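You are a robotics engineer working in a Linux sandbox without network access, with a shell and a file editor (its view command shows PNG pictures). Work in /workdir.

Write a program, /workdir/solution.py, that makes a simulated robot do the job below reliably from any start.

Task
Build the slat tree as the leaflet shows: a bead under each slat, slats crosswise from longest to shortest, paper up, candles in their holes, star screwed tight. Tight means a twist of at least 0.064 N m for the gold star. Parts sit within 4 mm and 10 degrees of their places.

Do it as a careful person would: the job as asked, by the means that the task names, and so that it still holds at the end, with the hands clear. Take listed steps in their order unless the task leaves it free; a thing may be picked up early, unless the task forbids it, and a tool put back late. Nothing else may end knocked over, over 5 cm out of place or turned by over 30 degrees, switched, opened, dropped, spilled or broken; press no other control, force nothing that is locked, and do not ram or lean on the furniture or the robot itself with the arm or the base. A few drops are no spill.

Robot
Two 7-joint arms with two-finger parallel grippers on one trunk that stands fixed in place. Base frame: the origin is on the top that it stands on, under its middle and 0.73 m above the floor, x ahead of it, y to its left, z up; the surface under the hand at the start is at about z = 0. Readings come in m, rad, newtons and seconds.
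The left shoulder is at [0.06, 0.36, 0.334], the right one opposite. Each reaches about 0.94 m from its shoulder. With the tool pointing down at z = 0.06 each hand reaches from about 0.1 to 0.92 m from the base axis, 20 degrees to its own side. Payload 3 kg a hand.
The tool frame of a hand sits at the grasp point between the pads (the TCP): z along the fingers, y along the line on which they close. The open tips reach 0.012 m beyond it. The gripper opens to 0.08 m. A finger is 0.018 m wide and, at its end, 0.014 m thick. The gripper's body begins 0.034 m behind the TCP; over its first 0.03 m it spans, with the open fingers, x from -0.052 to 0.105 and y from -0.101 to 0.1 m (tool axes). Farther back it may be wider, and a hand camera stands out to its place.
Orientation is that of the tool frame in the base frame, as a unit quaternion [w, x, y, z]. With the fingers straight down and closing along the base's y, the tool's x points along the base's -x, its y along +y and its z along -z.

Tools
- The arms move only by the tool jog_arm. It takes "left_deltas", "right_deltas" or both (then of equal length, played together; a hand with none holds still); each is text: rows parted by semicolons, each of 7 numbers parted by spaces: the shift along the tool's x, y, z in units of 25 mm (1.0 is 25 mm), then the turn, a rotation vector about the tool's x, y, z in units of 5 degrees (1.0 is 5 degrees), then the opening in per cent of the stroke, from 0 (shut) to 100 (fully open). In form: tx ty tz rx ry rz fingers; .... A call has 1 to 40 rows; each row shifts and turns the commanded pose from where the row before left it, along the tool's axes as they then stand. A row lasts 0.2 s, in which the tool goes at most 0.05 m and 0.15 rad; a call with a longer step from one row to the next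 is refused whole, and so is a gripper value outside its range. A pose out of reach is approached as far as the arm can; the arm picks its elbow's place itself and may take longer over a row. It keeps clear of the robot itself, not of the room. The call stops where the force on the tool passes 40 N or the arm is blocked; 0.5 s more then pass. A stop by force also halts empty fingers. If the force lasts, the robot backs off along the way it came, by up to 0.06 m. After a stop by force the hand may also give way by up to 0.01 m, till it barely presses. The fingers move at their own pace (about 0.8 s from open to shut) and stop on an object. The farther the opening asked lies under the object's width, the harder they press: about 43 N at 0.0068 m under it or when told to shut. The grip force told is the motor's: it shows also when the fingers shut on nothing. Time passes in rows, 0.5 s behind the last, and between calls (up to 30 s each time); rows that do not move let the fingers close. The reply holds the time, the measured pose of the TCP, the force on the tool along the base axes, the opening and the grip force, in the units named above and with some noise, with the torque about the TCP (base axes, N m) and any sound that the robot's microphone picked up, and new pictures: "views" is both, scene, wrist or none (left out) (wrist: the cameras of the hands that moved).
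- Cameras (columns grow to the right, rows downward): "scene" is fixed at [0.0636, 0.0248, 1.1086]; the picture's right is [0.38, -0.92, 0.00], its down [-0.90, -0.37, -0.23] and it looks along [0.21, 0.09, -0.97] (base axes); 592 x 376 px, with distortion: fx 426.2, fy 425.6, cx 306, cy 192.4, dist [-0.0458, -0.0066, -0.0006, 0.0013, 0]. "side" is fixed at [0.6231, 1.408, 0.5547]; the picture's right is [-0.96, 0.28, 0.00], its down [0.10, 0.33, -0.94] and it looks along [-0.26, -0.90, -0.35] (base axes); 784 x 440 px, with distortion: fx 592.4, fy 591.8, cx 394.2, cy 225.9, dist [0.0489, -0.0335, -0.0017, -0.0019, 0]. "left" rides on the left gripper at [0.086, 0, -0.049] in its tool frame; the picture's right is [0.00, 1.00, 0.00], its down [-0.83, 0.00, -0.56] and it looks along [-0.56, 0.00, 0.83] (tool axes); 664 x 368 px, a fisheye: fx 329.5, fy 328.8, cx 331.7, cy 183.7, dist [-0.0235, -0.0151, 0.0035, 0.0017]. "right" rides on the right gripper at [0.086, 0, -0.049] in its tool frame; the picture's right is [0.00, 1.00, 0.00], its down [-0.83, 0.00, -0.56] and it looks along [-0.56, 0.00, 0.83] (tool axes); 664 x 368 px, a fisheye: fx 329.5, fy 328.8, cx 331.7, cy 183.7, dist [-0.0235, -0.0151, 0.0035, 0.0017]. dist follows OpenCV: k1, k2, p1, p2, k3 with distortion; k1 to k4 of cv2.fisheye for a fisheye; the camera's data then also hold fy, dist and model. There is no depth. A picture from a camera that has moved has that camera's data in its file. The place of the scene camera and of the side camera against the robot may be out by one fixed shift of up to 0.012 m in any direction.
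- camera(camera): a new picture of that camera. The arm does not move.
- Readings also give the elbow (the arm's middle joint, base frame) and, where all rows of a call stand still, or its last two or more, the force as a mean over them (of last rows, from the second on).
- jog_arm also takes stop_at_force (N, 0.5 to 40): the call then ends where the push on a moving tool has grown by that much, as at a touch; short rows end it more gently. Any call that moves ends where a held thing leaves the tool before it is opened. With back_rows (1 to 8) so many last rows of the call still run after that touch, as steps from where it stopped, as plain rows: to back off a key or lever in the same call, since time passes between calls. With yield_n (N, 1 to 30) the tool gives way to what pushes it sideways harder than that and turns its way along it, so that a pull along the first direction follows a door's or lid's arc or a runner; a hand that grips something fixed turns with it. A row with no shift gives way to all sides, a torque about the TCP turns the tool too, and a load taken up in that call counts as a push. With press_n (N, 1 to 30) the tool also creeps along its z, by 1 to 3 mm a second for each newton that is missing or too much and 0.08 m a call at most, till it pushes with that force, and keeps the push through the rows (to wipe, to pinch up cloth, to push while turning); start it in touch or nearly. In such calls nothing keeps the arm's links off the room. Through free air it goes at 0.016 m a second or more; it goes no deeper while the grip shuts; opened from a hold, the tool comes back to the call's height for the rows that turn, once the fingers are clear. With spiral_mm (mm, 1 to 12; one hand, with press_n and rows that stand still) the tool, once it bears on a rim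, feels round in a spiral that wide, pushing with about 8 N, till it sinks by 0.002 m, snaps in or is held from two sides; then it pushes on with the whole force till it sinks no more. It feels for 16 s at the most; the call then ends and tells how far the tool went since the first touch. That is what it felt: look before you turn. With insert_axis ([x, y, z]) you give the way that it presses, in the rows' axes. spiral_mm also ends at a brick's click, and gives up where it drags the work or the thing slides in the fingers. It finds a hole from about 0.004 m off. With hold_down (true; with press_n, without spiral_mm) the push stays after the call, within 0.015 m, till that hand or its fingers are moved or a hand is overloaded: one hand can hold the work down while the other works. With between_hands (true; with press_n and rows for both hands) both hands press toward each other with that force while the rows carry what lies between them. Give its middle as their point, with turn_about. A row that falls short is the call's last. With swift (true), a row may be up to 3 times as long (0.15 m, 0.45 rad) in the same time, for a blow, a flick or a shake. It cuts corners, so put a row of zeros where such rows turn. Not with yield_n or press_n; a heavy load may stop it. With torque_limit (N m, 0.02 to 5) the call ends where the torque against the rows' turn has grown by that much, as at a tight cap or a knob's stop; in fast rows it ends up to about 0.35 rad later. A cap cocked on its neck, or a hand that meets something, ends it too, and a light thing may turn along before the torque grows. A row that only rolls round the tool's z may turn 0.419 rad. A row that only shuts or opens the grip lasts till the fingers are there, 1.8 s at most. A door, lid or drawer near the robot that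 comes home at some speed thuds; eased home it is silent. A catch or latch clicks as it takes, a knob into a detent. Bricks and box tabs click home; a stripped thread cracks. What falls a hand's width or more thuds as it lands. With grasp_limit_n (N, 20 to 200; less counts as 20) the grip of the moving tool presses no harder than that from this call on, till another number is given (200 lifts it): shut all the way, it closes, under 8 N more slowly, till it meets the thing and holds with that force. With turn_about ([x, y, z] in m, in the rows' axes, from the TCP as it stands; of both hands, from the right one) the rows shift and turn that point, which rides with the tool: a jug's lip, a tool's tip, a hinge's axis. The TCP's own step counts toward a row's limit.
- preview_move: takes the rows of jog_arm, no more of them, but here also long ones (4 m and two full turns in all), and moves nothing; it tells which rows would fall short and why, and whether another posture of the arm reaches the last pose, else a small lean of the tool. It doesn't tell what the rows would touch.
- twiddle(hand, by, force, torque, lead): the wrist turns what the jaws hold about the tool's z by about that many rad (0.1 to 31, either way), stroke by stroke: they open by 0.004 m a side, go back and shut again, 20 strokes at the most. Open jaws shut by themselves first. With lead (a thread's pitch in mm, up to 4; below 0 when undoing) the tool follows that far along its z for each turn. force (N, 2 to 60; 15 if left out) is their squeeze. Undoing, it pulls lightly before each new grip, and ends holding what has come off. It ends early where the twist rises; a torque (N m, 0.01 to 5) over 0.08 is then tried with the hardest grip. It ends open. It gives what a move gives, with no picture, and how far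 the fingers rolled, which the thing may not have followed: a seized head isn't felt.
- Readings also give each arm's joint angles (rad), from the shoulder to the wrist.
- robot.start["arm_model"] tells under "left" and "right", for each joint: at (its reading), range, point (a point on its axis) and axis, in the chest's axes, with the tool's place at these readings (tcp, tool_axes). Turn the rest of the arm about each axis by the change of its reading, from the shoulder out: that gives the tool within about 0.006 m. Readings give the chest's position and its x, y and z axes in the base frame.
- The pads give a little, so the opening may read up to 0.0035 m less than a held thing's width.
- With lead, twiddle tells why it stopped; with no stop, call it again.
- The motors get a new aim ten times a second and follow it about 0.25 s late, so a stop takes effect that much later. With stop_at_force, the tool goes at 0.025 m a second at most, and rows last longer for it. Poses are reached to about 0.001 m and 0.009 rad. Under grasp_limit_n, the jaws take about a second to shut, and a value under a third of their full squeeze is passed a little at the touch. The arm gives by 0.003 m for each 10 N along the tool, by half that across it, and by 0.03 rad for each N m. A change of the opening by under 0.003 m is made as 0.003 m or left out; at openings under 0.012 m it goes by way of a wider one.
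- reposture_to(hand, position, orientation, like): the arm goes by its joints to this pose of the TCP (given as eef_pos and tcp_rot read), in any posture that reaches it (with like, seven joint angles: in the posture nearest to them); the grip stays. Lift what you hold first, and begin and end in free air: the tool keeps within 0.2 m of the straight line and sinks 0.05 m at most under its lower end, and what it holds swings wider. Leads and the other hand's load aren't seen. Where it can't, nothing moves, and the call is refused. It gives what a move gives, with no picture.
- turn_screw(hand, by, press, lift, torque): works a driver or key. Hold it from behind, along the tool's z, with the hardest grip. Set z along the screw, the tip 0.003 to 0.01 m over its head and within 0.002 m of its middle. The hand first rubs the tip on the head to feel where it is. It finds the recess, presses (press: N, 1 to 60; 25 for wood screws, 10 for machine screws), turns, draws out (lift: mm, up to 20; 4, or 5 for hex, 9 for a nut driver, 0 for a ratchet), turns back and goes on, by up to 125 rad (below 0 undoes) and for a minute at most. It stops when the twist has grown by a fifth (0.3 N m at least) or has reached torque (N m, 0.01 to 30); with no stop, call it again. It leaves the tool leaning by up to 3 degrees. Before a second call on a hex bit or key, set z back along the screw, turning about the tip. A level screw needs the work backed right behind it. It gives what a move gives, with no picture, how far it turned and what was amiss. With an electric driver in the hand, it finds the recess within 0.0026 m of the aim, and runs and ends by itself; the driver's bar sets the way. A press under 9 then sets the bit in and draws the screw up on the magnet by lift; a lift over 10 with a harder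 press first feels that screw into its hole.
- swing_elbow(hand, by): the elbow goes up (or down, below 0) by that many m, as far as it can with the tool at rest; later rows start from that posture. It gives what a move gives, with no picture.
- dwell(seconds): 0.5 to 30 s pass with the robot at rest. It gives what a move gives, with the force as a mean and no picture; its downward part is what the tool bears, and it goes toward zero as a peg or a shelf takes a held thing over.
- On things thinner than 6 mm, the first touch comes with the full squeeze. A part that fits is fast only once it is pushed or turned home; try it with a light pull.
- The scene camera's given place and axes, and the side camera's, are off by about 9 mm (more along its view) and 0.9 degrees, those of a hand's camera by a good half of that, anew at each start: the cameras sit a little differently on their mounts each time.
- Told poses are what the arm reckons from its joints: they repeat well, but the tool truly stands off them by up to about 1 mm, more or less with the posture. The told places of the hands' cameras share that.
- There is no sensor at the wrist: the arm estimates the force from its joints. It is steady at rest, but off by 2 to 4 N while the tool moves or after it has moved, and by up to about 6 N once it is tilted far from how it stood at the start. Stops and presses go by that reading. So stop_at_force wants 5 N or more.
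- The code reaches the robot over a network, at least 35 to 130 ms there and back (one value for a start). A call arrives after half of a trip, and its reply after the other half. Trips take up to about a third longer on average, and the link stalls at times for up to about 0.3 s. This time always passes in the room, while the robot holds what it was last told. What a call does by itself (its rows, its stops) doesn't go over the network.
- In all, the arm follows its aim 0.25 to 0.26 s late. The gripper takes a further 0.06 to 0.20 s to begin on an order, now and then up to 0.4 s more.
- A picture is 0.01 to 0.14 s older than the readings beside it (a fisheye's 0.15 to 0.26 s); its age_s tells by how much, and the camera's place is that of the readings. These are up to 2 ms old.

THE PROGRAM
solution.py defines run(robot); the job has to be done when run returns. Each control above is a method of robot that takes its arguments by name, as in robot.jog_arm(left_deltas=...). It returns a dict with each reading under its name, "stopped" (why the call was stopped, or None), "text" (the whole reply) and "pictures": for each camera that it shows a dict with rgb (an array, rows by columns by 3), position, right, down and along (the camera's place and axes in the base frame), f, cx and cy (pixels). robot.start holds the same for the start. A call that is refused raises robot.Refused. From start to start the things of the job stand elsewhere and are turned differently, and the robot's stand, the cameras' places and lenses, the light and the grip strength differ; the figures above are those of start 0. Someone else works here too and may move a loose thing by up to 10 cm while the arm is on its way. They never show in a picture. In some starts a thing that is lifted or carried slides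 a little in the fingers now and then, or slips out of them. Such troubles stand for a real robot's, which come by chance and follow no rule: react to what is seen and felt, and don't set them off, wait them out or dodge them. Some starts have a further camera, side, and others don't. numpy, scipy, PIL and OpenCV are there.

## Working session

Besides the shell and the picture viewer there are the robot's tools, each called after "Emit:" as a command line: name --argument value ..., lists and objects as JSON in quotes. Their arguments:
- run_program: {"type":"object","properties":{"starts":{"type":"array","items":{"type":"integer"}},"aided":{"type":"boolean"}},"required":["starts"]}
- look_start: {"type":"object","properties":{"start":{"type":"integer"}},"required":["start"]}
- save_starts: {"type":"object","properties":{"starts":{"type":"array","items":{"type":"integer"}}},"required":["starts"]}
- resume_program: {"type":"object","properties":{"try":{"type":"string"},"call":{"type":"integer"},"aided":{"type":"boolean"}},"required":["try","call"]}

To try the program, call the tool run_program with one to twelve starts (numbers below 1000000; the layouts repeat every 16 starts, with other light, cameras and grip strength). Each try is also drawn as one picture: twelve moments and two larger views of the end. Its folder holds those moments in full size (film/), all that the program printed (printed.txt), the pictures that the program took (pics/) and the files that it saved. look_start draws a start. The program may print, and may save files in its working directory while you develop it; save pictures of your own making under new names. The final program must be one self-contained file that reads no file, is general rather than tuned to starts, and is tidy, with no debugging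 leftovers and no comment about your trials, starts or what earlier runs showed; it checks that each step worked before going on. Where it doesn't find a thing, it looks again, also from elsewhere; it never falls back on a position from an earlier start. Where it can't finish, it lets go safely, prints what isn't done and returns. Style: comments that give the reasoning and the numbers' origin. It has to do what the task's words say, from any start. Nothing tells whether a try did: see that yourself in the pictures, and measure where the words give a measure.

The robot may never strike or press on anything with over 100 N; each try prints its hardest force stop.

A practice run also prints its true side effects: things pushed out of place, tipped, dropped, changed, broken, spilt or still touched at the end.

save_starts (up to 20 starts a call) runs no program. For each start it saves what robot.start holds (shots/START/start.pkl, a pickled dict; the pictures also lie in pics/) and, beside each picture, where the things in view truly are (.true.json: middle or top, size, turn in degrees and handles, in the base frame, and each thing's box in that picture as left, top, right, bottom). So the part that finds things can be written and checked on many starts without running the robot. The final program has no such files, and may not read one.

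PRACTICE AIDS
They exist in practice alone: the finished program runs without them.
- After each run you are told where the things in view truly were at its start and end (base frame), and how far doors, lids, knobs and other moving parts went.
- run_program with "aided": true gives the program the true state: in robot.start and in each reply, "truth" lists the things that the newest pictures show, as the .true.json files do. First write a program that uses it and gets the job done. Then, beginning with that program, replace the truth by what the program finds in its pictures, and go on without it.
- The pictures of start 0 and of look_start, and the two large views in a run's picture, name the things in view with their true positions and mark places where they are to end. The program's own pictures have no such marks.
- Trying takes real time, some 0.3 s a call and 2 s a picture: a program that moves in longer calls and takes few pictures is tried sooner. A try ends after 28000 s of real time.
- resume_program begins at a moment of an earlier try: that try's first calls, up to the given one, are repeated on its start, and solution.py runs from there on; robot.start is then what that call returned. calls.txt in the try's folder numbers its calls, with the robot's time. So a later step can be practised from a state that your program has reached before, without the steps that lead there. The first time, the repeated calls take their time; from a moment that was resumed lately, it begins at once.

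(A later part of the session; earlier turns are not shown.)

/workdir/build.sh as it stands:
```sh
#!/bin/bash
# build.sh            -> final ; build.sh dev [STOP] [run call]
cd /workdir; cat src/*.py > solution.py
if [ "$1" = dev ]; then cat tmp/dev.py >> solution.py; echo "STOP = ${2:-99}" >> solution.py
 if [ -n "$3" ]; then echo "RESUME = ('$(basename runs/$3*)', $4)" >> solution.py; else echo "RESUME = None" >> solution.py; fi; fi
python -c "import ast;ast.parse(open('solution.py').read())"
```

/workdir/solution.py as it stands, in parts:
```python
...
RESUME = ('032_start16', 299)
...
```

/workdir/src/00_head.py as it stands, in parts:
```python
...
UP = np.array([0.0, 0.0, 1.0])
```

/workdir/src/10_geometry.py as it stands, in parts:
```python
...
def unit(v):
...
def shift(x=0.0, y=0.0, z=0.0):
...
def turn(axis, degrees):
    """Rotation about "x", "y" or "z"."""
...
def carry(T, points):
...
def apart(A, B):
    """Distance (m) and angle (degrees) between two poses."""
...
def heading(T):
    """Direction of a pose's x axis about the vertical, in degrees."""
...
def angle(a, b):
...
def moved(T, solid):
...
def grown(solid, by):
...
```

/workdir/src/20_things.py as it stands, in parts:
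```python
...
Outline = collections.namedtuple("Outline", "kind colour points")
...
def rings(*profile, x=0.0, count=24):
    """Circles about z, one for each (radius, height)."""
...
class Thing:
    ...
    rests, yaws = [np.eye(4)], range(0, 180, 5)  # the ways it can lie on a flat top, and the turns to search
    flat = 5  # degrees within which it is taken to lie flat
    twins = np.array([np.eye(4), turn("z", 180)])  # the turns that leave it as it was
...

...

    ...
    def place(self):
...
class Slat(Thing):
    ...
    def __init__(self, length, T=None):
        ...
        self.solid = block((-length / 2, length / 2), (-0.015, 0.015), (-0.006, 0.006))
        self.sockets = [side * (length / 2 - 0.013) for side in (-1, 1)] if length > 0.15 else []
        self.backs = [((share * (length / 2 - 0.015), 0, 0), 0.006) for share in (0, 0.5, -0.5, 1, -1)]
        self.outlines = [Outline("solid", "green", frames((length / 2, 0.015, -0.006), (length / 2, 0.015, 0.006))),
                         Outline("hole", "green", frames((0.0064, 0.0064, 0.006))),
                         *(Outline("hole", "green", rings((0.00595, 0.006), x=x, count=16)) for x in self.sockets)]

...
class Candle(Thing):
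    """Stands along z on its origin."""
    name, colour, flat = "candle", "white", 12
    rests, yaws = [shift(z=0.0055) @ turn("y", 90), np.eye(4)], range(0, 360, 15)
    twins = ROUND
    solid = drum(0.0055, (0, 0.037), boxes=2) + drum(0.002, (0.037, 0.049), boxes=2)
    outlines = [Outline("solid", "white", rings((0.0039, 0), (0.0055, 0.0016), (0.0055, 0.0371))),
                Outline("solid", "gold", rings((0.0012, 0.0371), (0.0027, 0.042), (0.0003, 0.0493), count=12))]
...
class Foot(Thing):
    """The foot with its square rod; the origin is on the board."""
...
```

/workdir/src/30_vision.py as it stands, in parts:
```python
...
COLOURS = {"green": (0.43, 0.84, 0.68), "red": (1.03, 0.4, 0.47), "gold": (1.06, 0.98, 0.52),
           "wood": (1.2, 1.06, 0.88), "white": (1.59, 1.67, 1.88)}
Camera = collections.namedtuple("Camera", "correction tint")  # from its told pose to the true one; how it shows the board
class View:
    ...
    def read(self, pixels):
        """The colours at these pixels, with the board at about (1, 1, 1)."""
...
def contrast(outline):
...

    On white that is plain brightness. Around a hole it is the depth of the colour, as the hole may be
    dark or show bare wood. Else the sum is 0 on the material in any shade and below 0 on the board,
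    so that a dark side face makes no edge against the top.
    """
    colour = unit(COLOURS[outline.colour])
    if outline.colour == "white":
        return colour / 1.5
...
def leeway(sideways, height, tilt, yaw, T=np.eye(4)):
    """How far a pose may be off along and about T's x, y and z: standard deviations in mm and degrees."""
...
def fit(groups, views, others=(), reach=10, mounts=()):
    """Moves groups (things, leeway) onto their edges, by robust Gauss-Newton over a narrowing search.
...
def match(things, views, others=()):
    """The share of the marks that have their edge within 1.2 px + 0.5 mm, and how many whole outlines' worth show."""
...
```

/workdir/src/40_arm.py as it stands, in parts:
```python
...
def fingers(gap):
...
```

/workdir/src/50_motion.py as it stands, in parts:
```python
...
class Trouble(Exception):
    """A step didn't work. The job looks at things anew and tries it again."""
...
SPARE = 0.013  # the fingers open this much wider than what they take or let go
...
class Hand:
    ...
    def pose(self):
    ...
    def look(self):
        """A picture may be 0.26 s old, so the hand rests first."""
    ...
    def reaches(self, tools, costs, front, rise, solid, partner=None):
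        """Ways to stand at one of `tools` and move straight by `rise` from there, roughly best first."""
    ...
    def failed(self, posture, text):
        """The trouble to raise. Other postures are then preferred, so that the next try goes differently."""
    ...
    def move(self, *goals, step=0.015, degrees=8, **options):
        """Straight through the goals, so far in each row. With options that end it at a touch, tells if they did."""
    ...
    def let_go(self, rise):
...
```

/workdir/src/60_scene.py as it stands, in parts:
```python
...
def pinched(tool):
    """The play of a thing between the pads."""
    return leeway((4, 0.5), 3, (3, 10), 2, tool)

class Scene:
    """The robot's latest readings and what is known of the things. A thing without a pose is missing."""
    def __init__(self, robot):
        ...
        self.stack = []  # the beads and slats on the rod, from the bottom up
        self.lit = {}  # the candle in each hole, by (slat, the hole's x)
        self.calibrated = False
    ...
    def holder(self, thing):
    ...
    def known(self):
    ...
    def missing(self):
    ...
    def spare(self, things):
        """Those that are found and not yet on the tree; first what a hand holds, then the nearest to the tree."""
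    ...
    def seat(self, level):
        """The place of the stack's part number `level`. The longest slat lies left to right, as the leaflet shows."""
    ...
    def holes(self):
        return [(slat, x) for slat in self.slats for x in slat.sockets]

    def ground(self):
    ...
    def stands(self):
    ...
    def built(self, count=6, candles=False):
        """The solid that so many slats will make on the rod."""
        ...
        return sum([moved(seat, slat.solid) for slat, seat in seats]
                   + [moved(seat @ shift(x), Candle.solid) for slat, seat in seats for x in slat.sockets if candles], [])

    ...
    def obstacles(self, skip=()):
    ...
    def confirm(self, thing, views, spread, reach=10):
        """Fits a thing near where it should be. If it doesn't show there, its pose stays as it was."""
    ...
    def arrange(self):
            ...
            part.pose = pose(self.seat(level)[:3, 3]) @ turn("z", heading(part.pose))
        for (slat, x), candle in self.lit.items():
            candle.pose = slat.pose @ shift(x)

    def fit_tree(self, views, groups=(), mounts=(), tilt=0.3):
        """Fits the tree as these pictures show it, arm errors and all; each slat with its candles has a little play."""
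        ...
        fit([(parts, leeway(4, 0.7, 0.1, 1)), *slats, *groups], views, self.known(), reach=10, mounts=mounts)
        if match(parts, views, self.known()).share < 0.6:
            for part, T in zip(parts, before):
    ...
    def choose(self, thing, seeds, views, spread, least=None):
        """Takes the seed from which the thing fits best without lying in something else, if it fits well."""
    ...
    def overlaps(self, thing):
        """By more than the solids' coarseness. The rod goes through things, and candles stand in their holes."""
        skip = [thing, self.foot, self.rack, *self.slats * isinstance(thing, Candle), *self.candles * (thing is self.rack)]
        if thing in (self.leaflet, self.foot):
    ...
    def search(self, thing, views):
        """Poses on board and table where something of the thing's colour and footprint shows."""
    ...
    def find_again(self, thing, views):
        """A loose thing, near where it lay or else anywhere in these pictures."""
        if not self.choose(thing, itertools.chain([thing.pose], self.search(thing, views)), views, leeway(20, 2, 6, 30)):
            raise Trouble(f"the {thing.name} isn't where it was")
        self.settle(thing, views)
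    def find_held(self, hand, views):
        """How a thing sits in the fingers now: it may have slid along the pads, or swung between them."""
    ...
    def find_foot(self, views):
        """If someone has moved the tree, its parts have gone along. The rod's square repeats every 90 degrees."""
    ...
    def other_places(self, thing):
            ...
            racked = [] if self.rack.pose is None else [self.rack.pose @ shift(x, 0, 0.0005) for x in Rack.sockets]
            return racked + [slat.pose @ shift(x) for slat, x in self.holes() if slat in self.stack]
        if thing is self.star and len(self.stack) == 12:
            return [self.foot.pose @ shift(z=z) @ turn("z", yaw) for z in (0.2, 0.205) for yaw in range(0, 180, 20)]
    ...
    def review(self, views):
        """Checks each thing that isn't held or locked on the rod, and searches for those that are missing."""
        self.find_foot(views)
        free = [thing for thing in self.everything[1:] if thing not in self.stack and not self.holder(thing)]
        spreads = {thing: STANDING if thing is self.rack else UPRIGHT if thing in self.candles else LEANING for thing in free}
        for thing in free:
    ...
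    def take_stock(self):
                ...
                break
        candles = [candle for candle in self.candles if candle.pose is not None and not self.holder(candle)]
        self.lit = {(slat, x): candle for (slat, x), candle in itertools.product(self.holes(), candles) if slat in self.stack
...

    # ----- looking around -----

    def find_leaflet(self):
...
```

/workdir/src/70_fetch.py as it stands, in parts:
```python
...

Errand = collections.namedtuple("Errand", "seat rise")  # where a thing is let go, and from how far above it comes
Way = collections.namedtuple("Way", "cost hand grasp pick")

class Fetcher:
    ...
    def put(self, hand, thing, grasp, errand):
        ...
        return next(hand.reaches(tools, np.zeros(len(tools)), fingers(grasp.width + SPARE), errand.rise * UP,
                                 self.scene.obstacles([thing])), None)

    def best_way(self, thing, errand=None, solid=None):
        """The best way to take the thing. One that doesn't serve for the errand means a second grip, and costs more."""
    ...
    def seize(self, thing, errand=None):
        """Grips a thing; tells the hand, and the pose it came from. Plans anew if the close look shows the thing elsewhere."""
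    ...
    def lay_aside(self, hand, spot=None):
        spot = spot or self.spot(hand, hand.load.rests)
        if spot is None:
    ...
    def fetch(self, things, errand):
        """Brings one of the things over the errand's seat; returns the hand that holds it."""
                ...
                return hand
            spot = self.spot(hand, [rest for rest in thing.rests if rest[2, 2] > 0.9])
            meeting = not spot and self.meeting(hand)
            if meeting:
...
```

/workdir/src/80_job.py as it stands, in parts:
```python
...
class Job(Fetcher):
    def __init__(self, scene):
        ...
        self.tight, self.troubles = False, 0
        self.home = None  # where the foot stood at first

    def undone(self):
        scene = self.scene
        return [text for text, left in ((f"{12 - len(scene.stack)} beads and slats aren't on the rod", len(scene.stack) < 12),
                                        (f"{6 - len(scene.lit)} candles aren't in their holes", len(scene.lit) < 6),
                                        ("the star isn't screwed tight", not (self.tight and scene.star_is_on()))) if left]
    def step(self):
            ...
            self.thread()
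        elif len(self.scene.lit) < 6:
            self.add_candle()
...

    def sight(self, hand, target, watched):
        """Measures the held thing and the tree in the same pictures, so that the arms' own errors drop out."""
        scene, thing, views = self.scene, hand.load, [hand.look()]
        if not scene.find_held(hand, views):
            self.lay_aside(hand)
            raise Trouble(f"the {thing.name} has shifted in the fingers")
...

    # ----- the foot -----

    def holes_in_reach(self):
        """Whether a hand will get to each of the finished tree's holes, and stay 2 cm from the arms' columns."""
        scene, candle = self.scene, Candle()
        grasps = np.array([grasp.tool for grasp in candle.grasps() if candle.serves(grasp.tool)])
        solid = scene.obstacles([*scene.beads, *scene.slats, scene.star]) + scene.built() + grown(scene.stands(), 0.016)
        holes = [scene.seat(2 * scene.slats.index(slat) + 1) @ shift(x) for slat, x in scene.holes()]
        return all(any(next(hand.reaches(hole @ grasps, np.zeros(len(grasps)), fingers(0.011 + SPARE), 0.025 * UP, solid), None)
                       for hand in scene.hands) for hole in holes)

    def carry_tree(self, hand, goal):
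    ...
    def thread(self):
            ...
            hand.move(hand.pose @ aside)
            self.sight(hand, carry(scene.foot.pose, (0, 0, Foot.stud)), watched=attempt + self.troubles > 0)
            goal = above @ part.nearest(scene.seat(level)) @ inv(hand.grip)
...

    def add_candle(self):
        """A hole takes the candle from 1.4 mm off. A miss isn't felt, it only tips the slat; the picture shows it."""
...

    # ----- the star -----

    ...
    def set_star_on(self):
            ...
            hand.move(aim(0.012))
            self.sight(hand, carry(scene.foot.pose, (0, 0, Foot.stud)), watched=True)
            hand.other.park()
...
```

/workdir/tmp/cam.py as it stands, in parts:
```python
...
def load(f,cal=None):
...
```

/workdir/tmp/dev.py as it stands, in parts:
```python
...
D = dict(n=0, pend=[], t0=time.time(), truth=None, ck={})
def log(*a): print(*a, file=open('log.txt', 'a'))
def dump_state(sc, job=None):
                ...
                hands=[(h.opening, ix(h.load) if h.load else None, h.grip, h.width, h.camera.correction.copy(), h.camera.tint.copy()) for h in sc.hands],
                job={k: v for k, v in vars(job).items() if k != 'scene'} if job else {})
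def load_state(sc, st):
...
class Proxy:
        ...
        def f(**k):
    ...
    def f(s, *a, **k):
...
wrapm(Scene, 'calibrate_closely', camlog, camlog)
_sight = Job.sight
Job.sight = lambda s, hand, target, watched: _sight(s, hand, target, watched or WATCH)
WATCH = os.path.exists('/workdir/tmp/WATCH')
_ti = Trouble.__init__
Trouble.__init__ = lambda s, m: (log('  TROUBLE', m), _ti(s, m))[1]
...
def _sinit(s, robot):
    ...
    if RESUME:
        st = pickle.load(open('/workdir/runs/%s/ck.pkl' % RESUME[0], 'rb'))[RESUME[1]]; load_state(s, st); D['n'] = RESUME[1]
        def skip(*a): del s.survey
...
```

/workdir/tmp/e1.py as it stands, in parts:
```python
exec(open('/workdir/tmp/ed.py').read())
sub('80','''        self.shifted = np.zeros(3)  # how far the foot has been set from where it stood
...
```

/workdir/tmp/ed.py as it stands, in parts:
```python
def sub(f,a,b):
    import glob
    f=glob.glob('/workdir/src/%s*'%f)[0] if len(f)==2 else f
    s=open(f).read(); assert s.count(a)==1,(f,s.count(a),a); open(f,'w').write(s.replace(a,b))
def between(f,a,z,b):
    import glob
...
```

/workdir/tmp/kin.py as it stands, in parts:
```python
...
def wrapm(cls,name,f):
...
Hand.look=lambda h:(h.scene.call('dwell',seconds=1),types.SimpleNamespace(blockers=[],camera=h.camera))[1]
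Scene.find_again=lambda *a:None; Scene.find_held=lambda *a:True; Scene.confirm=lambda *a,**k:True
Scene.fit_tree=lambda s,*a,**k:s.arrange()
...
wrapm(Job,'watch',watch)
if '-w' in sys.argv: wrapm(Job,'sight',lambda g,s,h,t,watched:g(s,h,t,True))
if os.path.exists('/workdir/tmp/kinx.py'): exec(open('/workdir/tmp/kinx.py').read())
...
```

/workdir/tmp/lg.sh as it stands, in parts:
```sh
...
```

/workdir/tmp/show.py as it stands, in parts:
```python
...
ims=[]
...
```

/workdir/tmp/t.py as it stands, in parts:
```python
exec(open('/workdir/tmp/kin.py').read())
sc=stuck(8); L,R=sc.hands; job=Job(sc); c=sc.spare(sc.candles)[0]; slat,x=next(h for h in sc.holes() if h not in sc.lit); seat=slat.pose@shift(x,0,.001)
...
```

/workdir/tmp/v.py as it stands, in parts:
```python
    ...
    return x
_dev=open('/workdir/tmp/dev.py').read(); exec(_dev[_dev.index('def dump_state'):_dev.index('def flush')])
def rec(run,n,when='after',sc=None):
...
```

```bash
cd /workdir && grep -h -c -e slipped -e "left the tool" runs/03[12]*/log.txt; for s in 16 19 24 29; do echo == $s; grep -n TROUBLE runs/032_start$s/log.txt | cut -c1-150; done; tmp/lg.sh 032_start16 299 345
```

```text
0
0
0
0
0
== 16
538:  TROUBLE the candle is out of both hands' reach
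576:  TROUBLE the candle isn't where it was
613:  TROUBLE the candle isn't where it was
792:  TROUBLE the candle doesn't go into its hole
867:  TROUBLE the tree isn't where it was
910:  TROUBLE the candle isn't where it was
963:  TROUBLE the tree isn't where it was
999:  TROUBLE the tree isn't where it was
1040:  TROUBLE the tree isn't where it was
1081:  TROUBLE the tree isn't where it was
== 19
239:  TROUBLE the right hand fell short: stopped in row 8 (right hand): the force on the tool passed its limit at 40 N (the readings are from after th
833:  TROUBLE the candle doesn't go into its hole
935:  TROUBLE the tree isn't where it was
1017:  TROUBLE the tree isn't where it was
1123:  TROUBLE the candle is out of both hands' reach
1165:  TROUBLE the candle is out of both hands' reach
1202:  TROUBLE the candle is out of both hands' reach
1239:  TROUBLE the candle is out of both hands' reach
1276:  TROUBLE the candle is out of both hands' reach
1313:  TROUBLE the candle is out of both hands' reach
== 24
9:  TROUBLE the right hand fell short: stopped in row 7 (right hand): the arm was blocked; the commanded pose is now the measured one
613:  TROUBLE the candle doesn't go into its hole
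691:  TROUBLE the candle doesn't go into its hole
769:  TROUBLE the candle doesn't go into its hole
988:  TROUBLE the right hand fell short: out of reach
1025:  TROUBLE the tree isn't where it was
1075:  TROUBLE the candle is out of both hands' reach
1170:  TROUBLE the tree isn't where it was
1249:  TROUBLE the candle doesn't go into its hole
1342:  TROUBLE the candle doesn't go into its hole
== 29
115:  TROUBLE the bead isn't where it was
317:  TROUBLE the fingers missed the bead
820:  TROUBLE the candle doesn't go into its hole
855:  TROUBLE the tree isn't where it was
961:  TROUBLE the tree isn't where it was
997:  TROUBLE the tree isn't where it was
1052:  TROUBLE the right hand fell short: out of reach
1066:  TROUBLE no free way for the right arm
1080:  TROUBLE no free way for the right arm
1094:  TROUBLE no free way for the right arm
 tree 1 0.95/0.16 [358.3 231.2 9.6] h0.5 tilt 0.02 
 fit 80 mm slat True 0.80/0.38 [358.6 231.4 200.6] h-179.1 ERR [-0.4 1.4 0.6] tilt 0/0 yaw -0.1
STEP 12 0 call 299 real 925 cpu 74
 way candle 0.6s right cost 4.4 grasp 0.0 lean 22 yaw 60
 #300 repo l [145.6 691.8 400.8] F [0.6 -0.2 1.8] gap 43.3 
 #301 repo l [-238.9 740.5 420.2] F [1. 0.9 1.1] gap 43.3 
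 #302 jog_ r [399.9 -330.4 540.1] F [0.2 1.3 0.6] gap 23.8 
 #303 repo r [403.2 68.9 105.6] F [0. 0.4 0.4] gap 23.8 
 fit candle True 0.85/0.75 [403.1 67.5 9.5] h79.3 ERR [-0.3 -1.4 -0.] tilt 3/0
 #306 jog_ r [403.9 67.7 104.3] F [-1.1 1.9 -1.6] gap 23.8 
 #307 jog_ r [403.4 68.2 44.6] F [-0.5 1.7 1.4] gap 23.8 stop_=10 
 #308 jog_ r [403.3 68.2 44.6] F [-0.7 1.2 0.2] gap 9.9 
 #309 jog_ r [403.8 67.5 104.9] F [-0.7 0.3 -0.9] gap 9.9 
 #310 repo r [356.8 127.2 129.1] F [0.6 0.6 -0.2] gap 9.9 
 fit candle True 0.90/0.87 [357. 131.6 92.4] h119.3 ERR [0.4 3.5 -1.1] tilt 2/1
 tree 1 0.85/0.17 [359.3 231.4 9.2] h0.6 tilt 0.01 grip [9.2 -0.2 35.3]
 #313 jog_ r [357.2 123.9 114.5] F [-0.8 1.7 1.7] gap 9.9 
 fit candle True 0.85/0.86 [358.1 128.6 79.] h119.3 ERR [1.1 4.3 -0.6] tilt 4/2
 tree 1 0.82/0.14 [359.3 231.1 9.3] h0.6 tilt 0.00 grip [10. -0. 34.8]
 #316 jog_ r [358.1 122. 102.5] F [-0.9 1.8 1.3] gap 9.9 stop_=6 
 #319 jog_ r [358. 121.9 102.3] F [-0.8 1.5 0.7] gap 23.9 
 #320 jog_ r [357.7 121.7 128.6] F [-0.3 2.7 -1.4] gap 23.9 
 tree 1 0.82/0.24 [359.3 231.1 9.4] h0.8 tilt 0.01 
 fit candle True 0.97/0.85 [358.8 129. 67.7] h89.5 ERR [0.8 3. -1.8] tilt 0/5
STEP 12 1 call 322 real 991 cpu 76
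 way candle 0.7s right cost 5.7 grasp 0.8 lean 14 yaw 91
 #323 repo r [405. 27.2 125.] F [-1.1 2.2 -0.8] gap 23.9 
 #324 repo r [404.7 27.3 105.3] F [-0.7 0.4 0.9] gap 23.9 
 fit candle True 0.50/0.75 0.00/0.86 0.00/0.86 0.00/0.44 0.40/1.00 0.50/0.93 0.56/0.82 0.09/0.67..13 [-5.5 156.2 14.3] h-73.9 ERR [-375.7 51.4 -81.5] 
 way candle 0.3s left cost 27.1 grasp 3.0 lean 15 yaw 136
 #327 repo r [399.4 -330.6 540.4] F [-0.1 -0.1 -0.6] gap 23.9 
 #328 jog_ l [-239.1 740.4 420.1] F [1.1 0.5 1.3] gap 24.3 
 #329 repo l [131.6 758. 442.7] F [-3.1 0.9 1.5] gap 24.3 
 #330 repo l [450.9 295.4 270.7] F [0.4 -1.1 1.9] gap 24.3 
 #331 repo l [22.2 249.1 379.7] F [-0.5 -0.2 2.] gap 24.3 
 #332 repo l [-194.9 196.1 124.6] F [-1.5 -0.1 1.3] gap 24.3 
 #333 repo l [-9. 154.3 46.6] F [-1.4 -0.6 0.3] gap 24.3 
 fit candle True 0.00/1.00 0.65/0.72 [-43.6 103.3 17.7] h65.0 ERR [-394.5 0.1 -71.2] tilt 78/5
 way candle 1.0s None
 == unblock
 way candle 0.5s None
 TROUBLE the candle is out of both hands' reach
 #336 repo l [-173.6 207.3 222.3] F [0.3 -0.5 1.6] gap 24.3 
 #337 repo l [22.2 248.2 380.] F [-2.1 0.7 0.8] gap 24.3 
 #338 repo l [348.6 429.8 343.] F [-2.2 -0.4 0.8] gap 24.3 
 #341 repo l [312. 336.4 330.3] F [-0.9 0.1 2.5] gap 24.3 
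 #344 repo l [417.5 396.9 329.9] F [-1.3 -0.7 0.1] gap 24.3 
```

```bash
cd /workdir && python tmp/show.py 032_start16 326b 305 312 318
```

```text
(no output)
```

View /workdir/tmp/a.png

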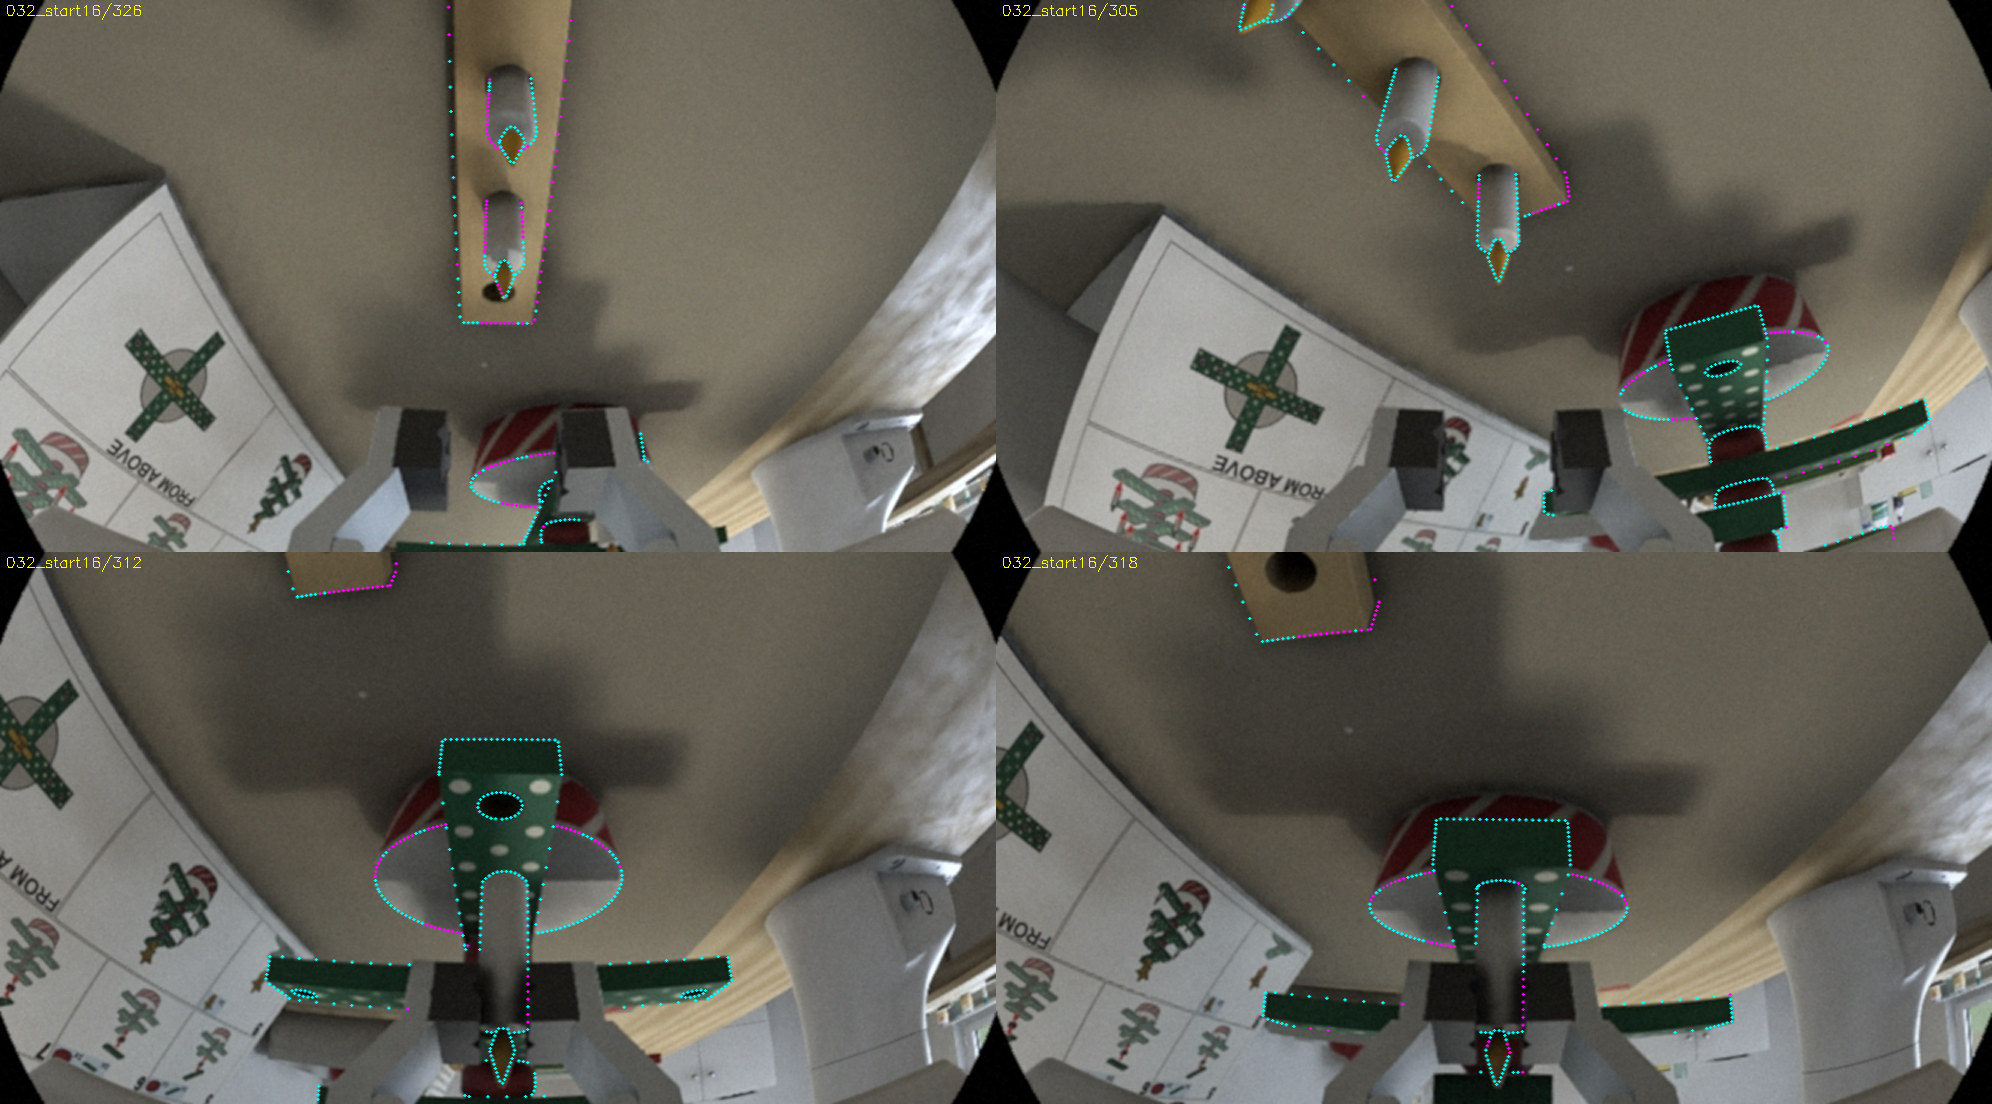

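```bash
cd /workdir && cat > tmp/c2.py <<'EOF'
exec(open('/workdir/tmp/v.py').read())
W={'now':None,'B':(0,0,.65),'b1':(0,-.6,1.2),'b2':(-.3,-.6,1.5),'b3':(0,-1.2,1.8),'b4':(-.4,-1,2),'b5':(-.5,0,1.1),'b6':(-.4,-1.6,2.5)}
c0=contrast; cur=[None]
def contrast(o): return np.array(cur[0]) if cur[0] and o.colour=='white' and len(o.points)==72 else c0(o)
Candle.outlines=Candle.outlines[:1]
res=collections.defaultdict(list); rng=np.random.default_rng(0)
for run in ['032_start16','032_start19','032_start24','032_start29','033_start16','031_start136']+[f.split('/')[-1] for f in glob.glob('/workdir/runs/030*')]:
    R=recs(run)
    for n in R[::2] if '032' in run else R:
        sc,v=rec(run,n)
        if not sc.calibrated or not v.truth: continue
        for c in sc.candles:
            if c.pose is None: continue
            L=[x for x in v.truth if 'candle' in x['name'] and norm(carry(c.pose,(0,0,.0245))-x['centre'])<.004 and x['tilt']<4]
            if not L: continue
            kind='held' if sc.holder(c) else 'rack' if L[0]['centre'][2]<.04 else 'tree'
            d=norm(c.place-v.pose[:3,3]); kind+='-near' if d<.2 else '-far'
            if kind=='rack-far' and rng.random()>.15: continue
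            P=pose(np.array(L[0]['centre'])-[0,0,.0245]); c.pose=P
            if match([c],[v],sc.known()).seen<.5: continue
            row=[]
            for k,w in W.items():
                cur[0]=w; c.pose=P; fit([([c],leeway(2,.5,.5,1))],[v],sc.known()); s=match([c],[v],sc.known()).share; e=norm(c.place-P[:3,3])*1000
                c.pose=shift(*(.02*unit(np.cross(UP,c.place-v.pose[:3,3]))))@P; fit([([c],leeway(2,.5,.5,1))],[v],sc.known()); row.append((s,e,match([c],[v],sc.known()).share)); c.pose=P
            res[kind].append(row)
for kind,r in res.items():
    r=np.array(r); print(kind,len(r))
    for i,k in enumerate(W): print('  ',k,'share p5/25/50',np.percentile(r[:,i,0],(5,25,50)),'err 50/90',np.percentile(r[:,i,1],(50,90)),'false 50/95',np.percentile(r[:,i,2],(50,95)))
EOF
time python tmp/c2.py
```

```text
rack-far 67
   now share p5/25/50 [0.47 0.58 0.69] err 50/90 [0.97 1.86] false 50/95 [0.06 0.29]
   B share p5/25/50 [0.48 0.57 0.71] err 50/90 [0.95 1.85] false 50/95 [0.   0.27]
   b1 share p5/25/50 [0.5  0.59 0.68] err 50/90 [0.95 1.89] false 50/95 [0.07 0.32]
   b2 share p5/25/50 [0.53 0.62 0.67] err 50/90 [0.92 1.92] false 50/95 [0.14 0.34]
   b3 share p5/25/50 [0.53 0.62 0.67] err 50/90 [0.93 1.93] false 50/95 [0.14 0.35]
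   b4 share p5/25/50 [0.54 0.64 0.67] err 50/90 [0.88 1.95] false 50/95 [0.14 0.38]
   b5 share p5/25/50 [0.53 0.6  0.68] err 50/90 [0.93 1.91] false 50/95 [0.1  0.34]
   b6 share p5/25/50 [0.57 0.64 0.67] err 50/90 [0.85 2.  ] false 50/95 [0.15 0.38]
rack-near 34
   now share p5/25/50 [0.29 0.58 0.75] err 50/90 [1.65 2.78] false 50/95 [0.14 0.28]
   B share p5/25/50 [0.34 0.63 0.77] err 50/90 [1.78 2.72] false 50/95 [0.08 0.19]
   b1 share p5/25/50 [0.62 0.76 0.82] err 50/90 [1.72 2.71] false 50/95 [0.04 0.18]
   b2 share p5/25/50 [0.7  0.78 0.84] err 50/90 [1.9  2.74] false 50/95 [0.08 0.18]
   b3 share p5/25/50 [0.7  0.79 0.85] err 50/90 [1.89 2.71] false 50/95 [0.11 0.23]
   b4 share p5/25/50 [0.74 0.79 0.86] err 50/90 [1.85 2.74] false 50/95 [0.12 0.26]
   b5 share p5/25/50 [0.64 0.78 0.84] err 50/90 [1.79 2.72] false 50/95 [0.04 0.17]
   b6 share p5/25/50 [0.76 0.81 0.88] err 50/90 [1.81 2.76] false 50/95 [0.13 0.33]
held-near 55
   now share p5/25/50 [0.61 0.68 0.73] err 50/90 [1.29 1.99] false 50/95 [0.3  0.49]
   B share p5/25/50 [0.59 0.66 0.73] err 50/90 [1.3 2. ] false 50/95 [0.27 0.45]
   b1 share p5/25/50 [0.59 0.67 0.75] err 50/90 [1.25 2.04] false 50/95 [0.29 0.47]
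   b2 share p5/25/50 [0.6  0.67 0.74] err 50/90 [1.24 1.95] false 50/95 [0.3  0.48]
   b3 share p5/25/50 [0.6  0.68 0.76] err 50/90 [1.32 2.01] false 50/95 [0.3  0.49]
   b4 share p5/25/50 [0.62 0.7  0.76] err 50/90 [1.28 1.95] false 50/95 [0.31 0.5 ]
   b5 share p5/25/50 [0.6  0.66 0.73] err 50/90 [1.25 1.96] false 50/95 [0.29 0.49]
   b6 share p5/25/50 [0.64 0.7  0.76] err 50/90 [1.36 1.96] false 50/95 [0.33 0.52]
held-far 5
   now share p5/25/50 [0.1  0.11 0.14] err 50/90 [0.5  1.19] false 50/95 [0.19 0.58]
   B share p5/25/50 [0.1  0.1  0.11] err 50/90 [0.45 1.13] false 50/95 [0.17 0.55]
   b1 share p5/25/50 [0.1  0.1  0.14] err 50/90 [0.45 1.22] false 50/95 [0.17 0.55]
   b2 share p5/25/50 [0.12 0.17 0.21] err 50/90 [1.14 1.59] false 50/95 [0.17 0.56]
   b3 share p5/25/50 [0.12 0.17 0.25] err 50/90 [1.07 1.57] false 50/95 [0.21 0.56]
   b4 share p5/25/50 [0.12 0.17 0.34] err 50/90 [0.9  1.45] false 50/95 [0.21 0.56]
   b5 share p5/25/50 [0.11 0.14 0.17] err 50/90 [0.97 1.4 ] false 50/95 [0.17 0.55]
   b6 share p5/25/50 [0.17 0.17 0.44] err 50/90 [0.69 1.15] false 50/95 [0.23 0.54]
tree-near 19
   now share p5/25/50 [0.63 0.7  0.78] err 50/90 [1.6  3.71] false 50/95 [0.22 0.38]
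   B share p5/25/50 [0.61 0.71 0.78] err 50/90 [1.68 2.84] false 50/95 [0.18 0.38]
   b1 share p5/25/50 [0.61 0.74 0.79] err 50/90 [1.63 2.78] false 50/95 [0.18 0.38]
   b2 share p5/25/50 [0.66 0.74 0.78] err 50/90 [1.74 2.8 ] false 50/95 [0.22 0.38]
   b3 share p5/25/50 [0.67 0.75 0.78] err 50/90 [1.64 2.76] false 50/95 [0.22 0.38]
   b4 share p5/25/50 [0.66 0.74 0.78] err 50/90 [1.73 2.78] false 50/95 [0.2  0.42]
   b5 share p5/25/50 [0.62 0.73 0.78] err 50/90 [1.71 2.84] false 50/95 [0.18 0.39]
   b6 share p5/25/50 [0.68 0.74 0.78] err 50/90 [1.63 2.76] false 50/95 [0.22 0.41]
tree-far 177
   now share p5/25/50 [0.25 0.41 0.53] err 50/90 [1.14 4.5 ] false 50/95 [0.16 0.38]
   B share p5/25/50 [0.24 0.41 0.53] err 50/90 [1.11 4.42] false 50/95 [0.11 0.33]
   b1 share p5/25/50 [0.28 0.44 0.55] err 50/90 [1.14 4.2 ] false 50/95 [0.11 0.34]
   b2 share p5/25/50 [0.29 0.49 0.57] err 50/90 [1.19 3.96] false 50/95 [0.12 0.34]
   b3 share p5/25/50 [0.32 0.49 0.58] err 50/90 [1.18 3.97] false 50/95 [0.14 0.35]
   b4 share p5/25/50 [0.37 0.5  0.59] err 50/90 [1.15 4.05] false 50/95 [0.15 0.36]
   b5 share p5/25/50 [0.25 0.46 0.55] err 50/90 [1.22 4.35] false 50/95 [0.11 0.33]
   b6 share p5/25/50 [0.36 0.5  0.61] err 50/90 [1.19 4.11] false 50/95 [0.16 0.38]
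real	1m7.431s
user	1m6.260s
sys	0m0.537s
```

```bash
cd /workdir && cat > tmp/e.py <<'EOF'
exec(open('/workdir/tmp/ed.py').read())
sub('20','''        self.sockets = [side * (length / 2 - 0.013) for side in (-1, 1)] if length > 0.15 else []
''','''        self.sockets = [(side * (length / 2 - 0.013), 0, -0.003) for side in (-1, 1) if length > 0.15]  # the holes' bottoms
''')
sub('20','count=16)) for x in self.sockets)]','count=16)) for x, _, _ in self.sockets)]')
sub('20','''    name, colour, flat = "candle", "white", 12
    rests, yaws = [shift(z=0.0055) @ turn("y", 90), np.eye(4)], range(0, 360, 15)
''','''    name, colour, flat = "candle", "wax", 12
    rests, yaws = [shift(z=0.0055) @ turn("y", 90), shift(z=0.0005)], range(0, 360, 15)
    steady = 1  # it only stands in the rack
''')
sub('20','Outline("solid", "white", rings((0.0039, 0)','Outline("solid", "wax", rings((0.0039, 0)')
sub('20','''    flat = 5  #''','''    steady = 2  # so many of those ways will do for laying it down
    flat = 5  #''')
sub('30','"white": (1.59, 1.67, 1.88)}','"white": (1.59, 1.67, 1.88), "wax": (1.59, 1.67, 1.88)}')
sub('30','''    On white that is plain brightness. Around a hole it is the depth of the colour, as the hole may be
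    dark or show bare wood. Else the sum is 0 on the material in any shade and below 0 on the board,
    so that a dark side face makes no edge against the top.
    """
    colour = unit(COLOURS[outline.colour])
''','''    On white that is plain brightness; wax in the shade is no brighter than wood, but bluer. Around a hole
    it is the depth of the colour, as the hole may be dark or show bare wood. Else the sum is 0 on the
    material in any shade and below 0 on the board, so that a dark side face makes no edge against the top.
    """
    colour = unit(COLOURS[outline.colour])
    if outline.colour == "wax":
        return np.array([-0.4, -1, 2])
''')
sub('60','leeway((4, 0.5), 3, (3, 10), 2, tool)','leeway((4, 1.2), 3, (1.5, 10), 1.5, tool)')
sub('60',"by (slat, the hole's x)","by (slat, socket)")
sub('60','''        return [(slat, x) for slat in self.slats for x in slat.sockets]
''','''        return [(slat, socket) for slat in self.slats for socket in slat.sockets]
''')
sub('60','''[moved(seat @ shift(x), Candle.solid) for slat, seat in seats for x in slat.sockets if candles]''','''[moved(seat @ pose(socket), Candle.solid) for slat, seat in seats for socket in slat.sockets if candles]''')
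sub('60','''        for (slat, x), candle in self.lit.items():
            candle.pose = slat.pose @ shift(x)
''','''        for (slat, socket), candle in self.lit.items():
            candle.pose = slat.pose @ pose(socket)
''')
sub('60','''        if match(parts, views, self.known()).share < 0.6:''','''        if match([self.foot, *self.stack], views, self.known()).share < 0.6:''')
sub('60','''*self.slats * isinstance(thing, Candle), *self.candles * (thing is self.rack)]''','''*(self.slats if thing in self.candles else self.candles)]''')
sub('60','''        if not self.choose(thing, itertools.chain([thing.pose], self.search(thing, views)), views, leeway(20, 2, 6, 30)):
''','''        spread = leeway(20, 2, 6, 30)
        if not (self.confirm(thing, views, spread) or self.choose(thing, self.search(thing, views), views, spread)):
''')
sub('60','''            return racked + [slat.pose @ shift(x) for slat, x in self.holes() if slat in self.stack]
''','''            return racked + [shift(z=z) @ slat.pose @ pose(socket) for slat, socket in self.holes() for z in (0, 0.005)
                             if slat in self.stack]
''')
sub('60','''        """Checks each thing that isn't held or locked on the rod, and searches for those that are missing."""
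        self.find_foot(views)
        free = [thing for thing in self.everything[1:] if thing not in self.stack and not self.holder(thing)]
''','''        """Checks each loose thing, and searches for those that are missing. A candle stays in its hole unless plainly gone."""
        self.find_foot(views)
        shown = {hole: match([candle], views, self.known()) for hole, candle in self.lit.items()}
        self.lit = {hole: self.lit[hole] for hole, found in shown.items() if found.share > 0.3 or found.seen < 1}
        fixed = [self.foot, *self.stack, *self.lit.values()]
        free = [thing for thing in self.everything if thing not in fixed and not self.holder(thing)]
''')
between('60','        candles = [candle for candle in self.candles if candle.pose is not None','\n    # ----- looking around','''        for (slat, socket), candle in itertools.product(self.holes(), self.spare(self.candles)):
            if slat in self.stack and not self.holder(candle) and angle(candle.pose[:3, 2], UP) < 10:
                off = candle.place - carry(slat.pose, socket)
                if norm(off[:2]) < 0.004 and abs(off[2]) < 0.008:  # the job presses home what stands high
                    self.lit[slat, socket] = candle
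''')
sub('70','''Errand = collections.namedtuple("Errand", "seat rise")  # where a thing is let go, and from how far above it comes
''','''# Where a thing is to go, from how far above it comes, and what gives way to it there.
Errand = collections.namedtuple("Errand", "seat rise yielding", defaults=[()])
''')
sub('70','self.scene.obstacles([thing])), None)\n\n    def best_way','self.scene.obstacles([thing, *errand.yielding])), None)\n\n    def best_way')
sub('70','self.spot(hand, hand.load.rests)','self.spot(hand, hand.load.rests[:hand.load.steady])')
sub('70','''            spot = self.spot(hand, [rest for rest in thing.rests if rest[2, 2] > 0.9])
''','''            upright = [rest for rest in thing.rests[:thing.steady] if rest[2, 2] > 0.9]
            spot = upright and self.spot(hand, upright)
''')
between('80','    def add_candle(self):','    # ----- the star','''    def candle_errand(self, slat, socket, level):
        """The holes are snug, so the candle first tips the slat by 8 degrees, till that binds on the rod; only then it goes in."""
        give = 0.14 * abs(socket[0]) - 0.001
        return Errand(shift(z=-give) @ level @ pose(socket), give + 0.028, [slat])

    def sight_candle(self, hand):
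        """One camera judges the candle's distance to 2 mm, its place in the rack told it to 0.7; that holds unless it has slid."""
        scene, candle, taken = self.scene, hand.load, hand.grip
        views = self.sight(hand)
        distance, degrees = apart(taken, hand.grip)
        if distance < 0.004 and degrees < 10 and not self.troubles:
            candle.pose = hand.pose @ taken
            fit([([candle], leeway((0.3, 1.5), 0.7, 0.3, 0.3, turn("z", heading(hand.pose))))], views, scene.known())
            hand.grip = inv(hand.pose) @ candle.pose

    def press_candle(self, hand, slat, socket, seated):
        """Pushes past the tool pose `seated` and back. The slat then stays tipped by as much as the candle stands high."""
        scene, level = self.scene, slat.pose
        deep = shift(z=(self.candle_errand(slat, socket, level).seat - level @ pose(socket))[2, 3]) @ seated
        for wiggles in (0, 3, 3):
            pivot = pose(carry(deep @ hand.grip, (0, 0, 0)))
            twists = [pivot @ turn("z", yaw) @ inv(pivot) @ deep for yaw in (5, -5) * wiggles]
            if hand.move(deep, deep, *twists, deep, seated, step=0.002, stop_at_force=12):
                hand.move(seated)
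            seeds = [level @ turn("y", np.sign(socket[0]) * tilt) for tilt in (0, 2.5, 5, 7.5)]
            found = scene.choose(slat, seeds, [hand.look()], leeway(1, 0.5, (1, 2), 1, level), least=0.5)
            high = hand.load.place[2] - carry(slat.pose, socket)[2] if found else np.inf
            slat.pose = level
            if not 0.003 < high < 0.007:
                break
        return high < 0.007

    def add_candle(self):
        """A hole takes the candle from 1.4 mm off. After a miss the aim is changed along the line of sight."""
        scene = self.scene
        slat, socket = hole = next(hole for hole in scene.holes() if hole not in self.pressed & scene.lit.keys())
        errand = self.candle_errand(slat, socket, slat.pose)
        if hole in scene.lit:
            hand, _ = self.seize(scene.lit[hole], errand)
            self.press_candle(hand, slat, socket, shift(z=carry(slat.pose, socket)[2] - hand.load.place[2]) @ hand.pose)
        else:
            hand = self.fetch(scene.candles, errand)
            for off in (0, 0.0018, -0.0018, 0.0036, -0.0036):
                self.sight_candle(hand)
                bottom = carry(slat.pose, socket) + carry(turn("z", heading(hand.pose)), (off, 0, 0))
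                seated = pose(bottom) @ turn("z", heading(hand.load.pose)) @ inv(hand.grip)
                hand.move(shift(z=0.014) @ seated)
                if self.press_candle(hand, slat, socket, seated):
                    break
                hand.move(shift(z=0.028) @ seated, step=0.005)
            else:
                raise hand.failed(hand.q, "the candle doesn't go into its hole")
        candle = scene.lit[hole] = hand.load
        hand.let_go(0.03)
        views = [hand.look()]
        scene.fit_tree(views)
        if not scene.confirm(candle, views, leeway(0.3, 3, 1, 1), reach=16) or candle.place[2] > carry(slat.pose, socket)[2] + 0.003:
            del scene.lit[hole]
            raise Trouble("the candle doesn't sit in its hole")
        self.pressed.add(hole)

''')
between('80','    def sight(self','    # ----- the foot','''    def sight(self, hand, target=None):
        """Measures the held thing and the tree in the same pictures, so that the arms' own errors drop out.

        With a target, the other hand looks on too.
        """
        scene, thing, views = self.scene, hand.load, [hand.look()]
        if not scene.find_held(hand, views):
            self.lay_aside(hand)
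            raise Trouble(f"the {thing.name} has shifted in the fingers")
        scene.fit_tree(views)
        for view in self.watch(hand, target) if target is not None else ():
            view.camera = Camera(view.camera.correction.copy(), view.camera.tint)
            scene.fit_tree([*views, view], [([thing], pinched(hand.pose))], [(view.camera, leeway(2, 2, 0.2, 0.2))])
            hand.grip = inv(hand.pose) @ thing.pose
        return views

''')
sub('80','self.sight(hand, carry(scene.foot.pose, (0, 0, Foot.stud)), watched=attempt + self.troubles > 0)','self.sight(hand, watched=attempt + self.troubles > 0)')
sub('80','self.sight(hand, carry(scene.foot.pose, (0, 0, Foot.stud)), watched=True)','self.sight(hand, watched=True)')
sub('80','def sight(self, hand, target=None):','def sight(self, hand, watched=False):')
sub('80','''drop out.

        With a target, the other hand looks on too.
        """''','''drop out."""''')
sub('80','self.watch(hand, target) if target is not None else ()','self.watch(hand, carry(scene.foot.pose, (0, 0, Foot.stud))) if watched else ()')
sub('80','''        holes = [scene.seat(2 * scene.slats.index(slat) + 1) @ shift(x) for slat, x in scene.holes()]
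        return all(any(next(hand.reaches(hole @ grasps, np.zeros(len(grasps)), fingers(0.011 + SPARE), 0.025 * UP, solid), None)
                       for hand in scene.hands) for hole in holes)
''','''        for slat, socket in scene.holes():
            index = scene.slats.index(slat)
            errand, others = self.candle_errand(slat, socket, scene.seat(2 * index + 1)), built[:index] + built[index + 1:]
            if not any(next(hand.reaches(errand.seat @ grasps, np.zeros(len(grasps)), fingers(0.011 + SPARE), errand.rise * UP,
                                         solid + others), None) for hand in scene.hands):
                return False
        return True
''')
sub('80','''scene.star]) + scene.built() + grown(scene.stands(), 0.016)''','''scene.star]) + grown(scene.stands(), 0.016)''')
sub('80','''        scene, candle = self.scene, Candle()
''','''        scene, candle, built = self.scene, Candle(), self.scene.built()
''')
sub('80','''        self.home = None  #''','''        self.pressed = set()  # the holes whose candle was seen to be all the way in
        self.home = None  #''')
sub('80','''        scene = self.scene
        return [text for text, left in''','''        scene, empty = self.scene, len(self.open_holes())
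        return [text for text, left in''')
sub('80','''(f"{6 - len(scene.lit)} candles aren't in their holes", len(scene.lit) < 6)''','''(f"{empty} candles aren't in their holes", empty)''')
sub('80','elif len(self.scene.lit) < 6:','elif self.open_holes():')
sub('80','''    def undone(self):''','''    def open_holes(self):
        return [hole for hole in self.scene.holes() if hole not in self.pressed or hole not in self.scene.lit]

    def undone(self):''')
sub('80','next(hole for hole in scene.holes() if hole not in self.pressed & scene.lit.keys())','self.open_holes()[0]')
sub('/workdir/tmp/dev.py',"""_sight = Job.sight
Job.sight = lambda s, hand, target, watched: _sight(s, hand, target, watched or WATCH)
WATCH = os.path.exists('/workdir/tmp/WATCH')
""","""wrapm(Job, 'press_candle', lambda s, r, dt, *a: log('     pressed', r))
_ji = Job.__init__
def _jinit(s, sc):
    _ji(s, sc)
    if RESUME:
        s.pressed = set(sc.lit); s.home = D['job'].get('home'); s.tight = D['job'].get('tight', False)
Job.__init__ = _jinit
""")
sub('/workdir/tmp/dev.py',"load_state(s, st); D['n'] = RESUME[1]","load_state(s, st); D['n'] = RESUME[1]; D['job'] = st['job']")
sub('/workdir/tmp/dev.py',"if k != 'scene'} if job","if k not in ('scene', 'pressed')} if job")
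sub('/workdir/tmp/kin.py',"lambda g,s,h,t,watched:g(s,h,t,True)","lambda g,s,h,watched=False:g(s,h,not isinstance(h.load,Candle))")
sub('/workdir/tmp/kin.py',"Scene.find_again=lambda *a:None;","Scene.choose=lambda s,t,seeds,*a,**k:True; Scene.find_again=lambda *a:None;")
EOF
python tmp/e.py && ./build.sh dev && cat tmp/kinx.py && sed -n '/def take_stock/,/looking around/p' src/60_scene.py
```

```text
Job.tree_hangs=lambda s,h:True
Scene.find_foot=lambda *a:None
def find_star(s,views):
    s.scene.star.pose=pose(carry(s.scene.foot.pose,(0,0,s.star_height()-.003)))@turn('z',heading(s.scene.star.pose))
Job.find_star=find_star
def turn_home(s,h): h.spin(25,s.scene.star.place,rate=2,press_n=1); return True
Job.turn_home=turn_home
wrapm(Job,'carry_tree',noted('carry_tree'))
    def take_stock(self):
        """Counts as placed what is within the task's 4 mm and 10 degrees of its place."""
        seat = self.seat(len(self.stack))
        for part in self.spare(self.next_parts()):
            turned = 0 if isinstance(part, Bead) else abs(wrap(heading(part.pose) - heading(seat), 180))
            if norm(part.place - seat[:3, 3]) < 0.004 and max(angle(part.pose[:3, 2], UP), turned) < 10 and not self.holder(part):
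                self.stack.append(part)
                break
        for (slat, socket), candle in itertools.product(self.holes(), self.spare(self.candles)):
            if slat in self.stack and not self.holder(candle) and angle(candle.pose[:3, 2], UP) < 10:
                off = candle.place - carry(slat.pose, socket)
                if norm(off[:2]) < 0.004 and abs(off[2]) < 0.008:  # the job presses home what stands high
                    self.lit[slat, socket] = candle

    # ----- looking around -----
```

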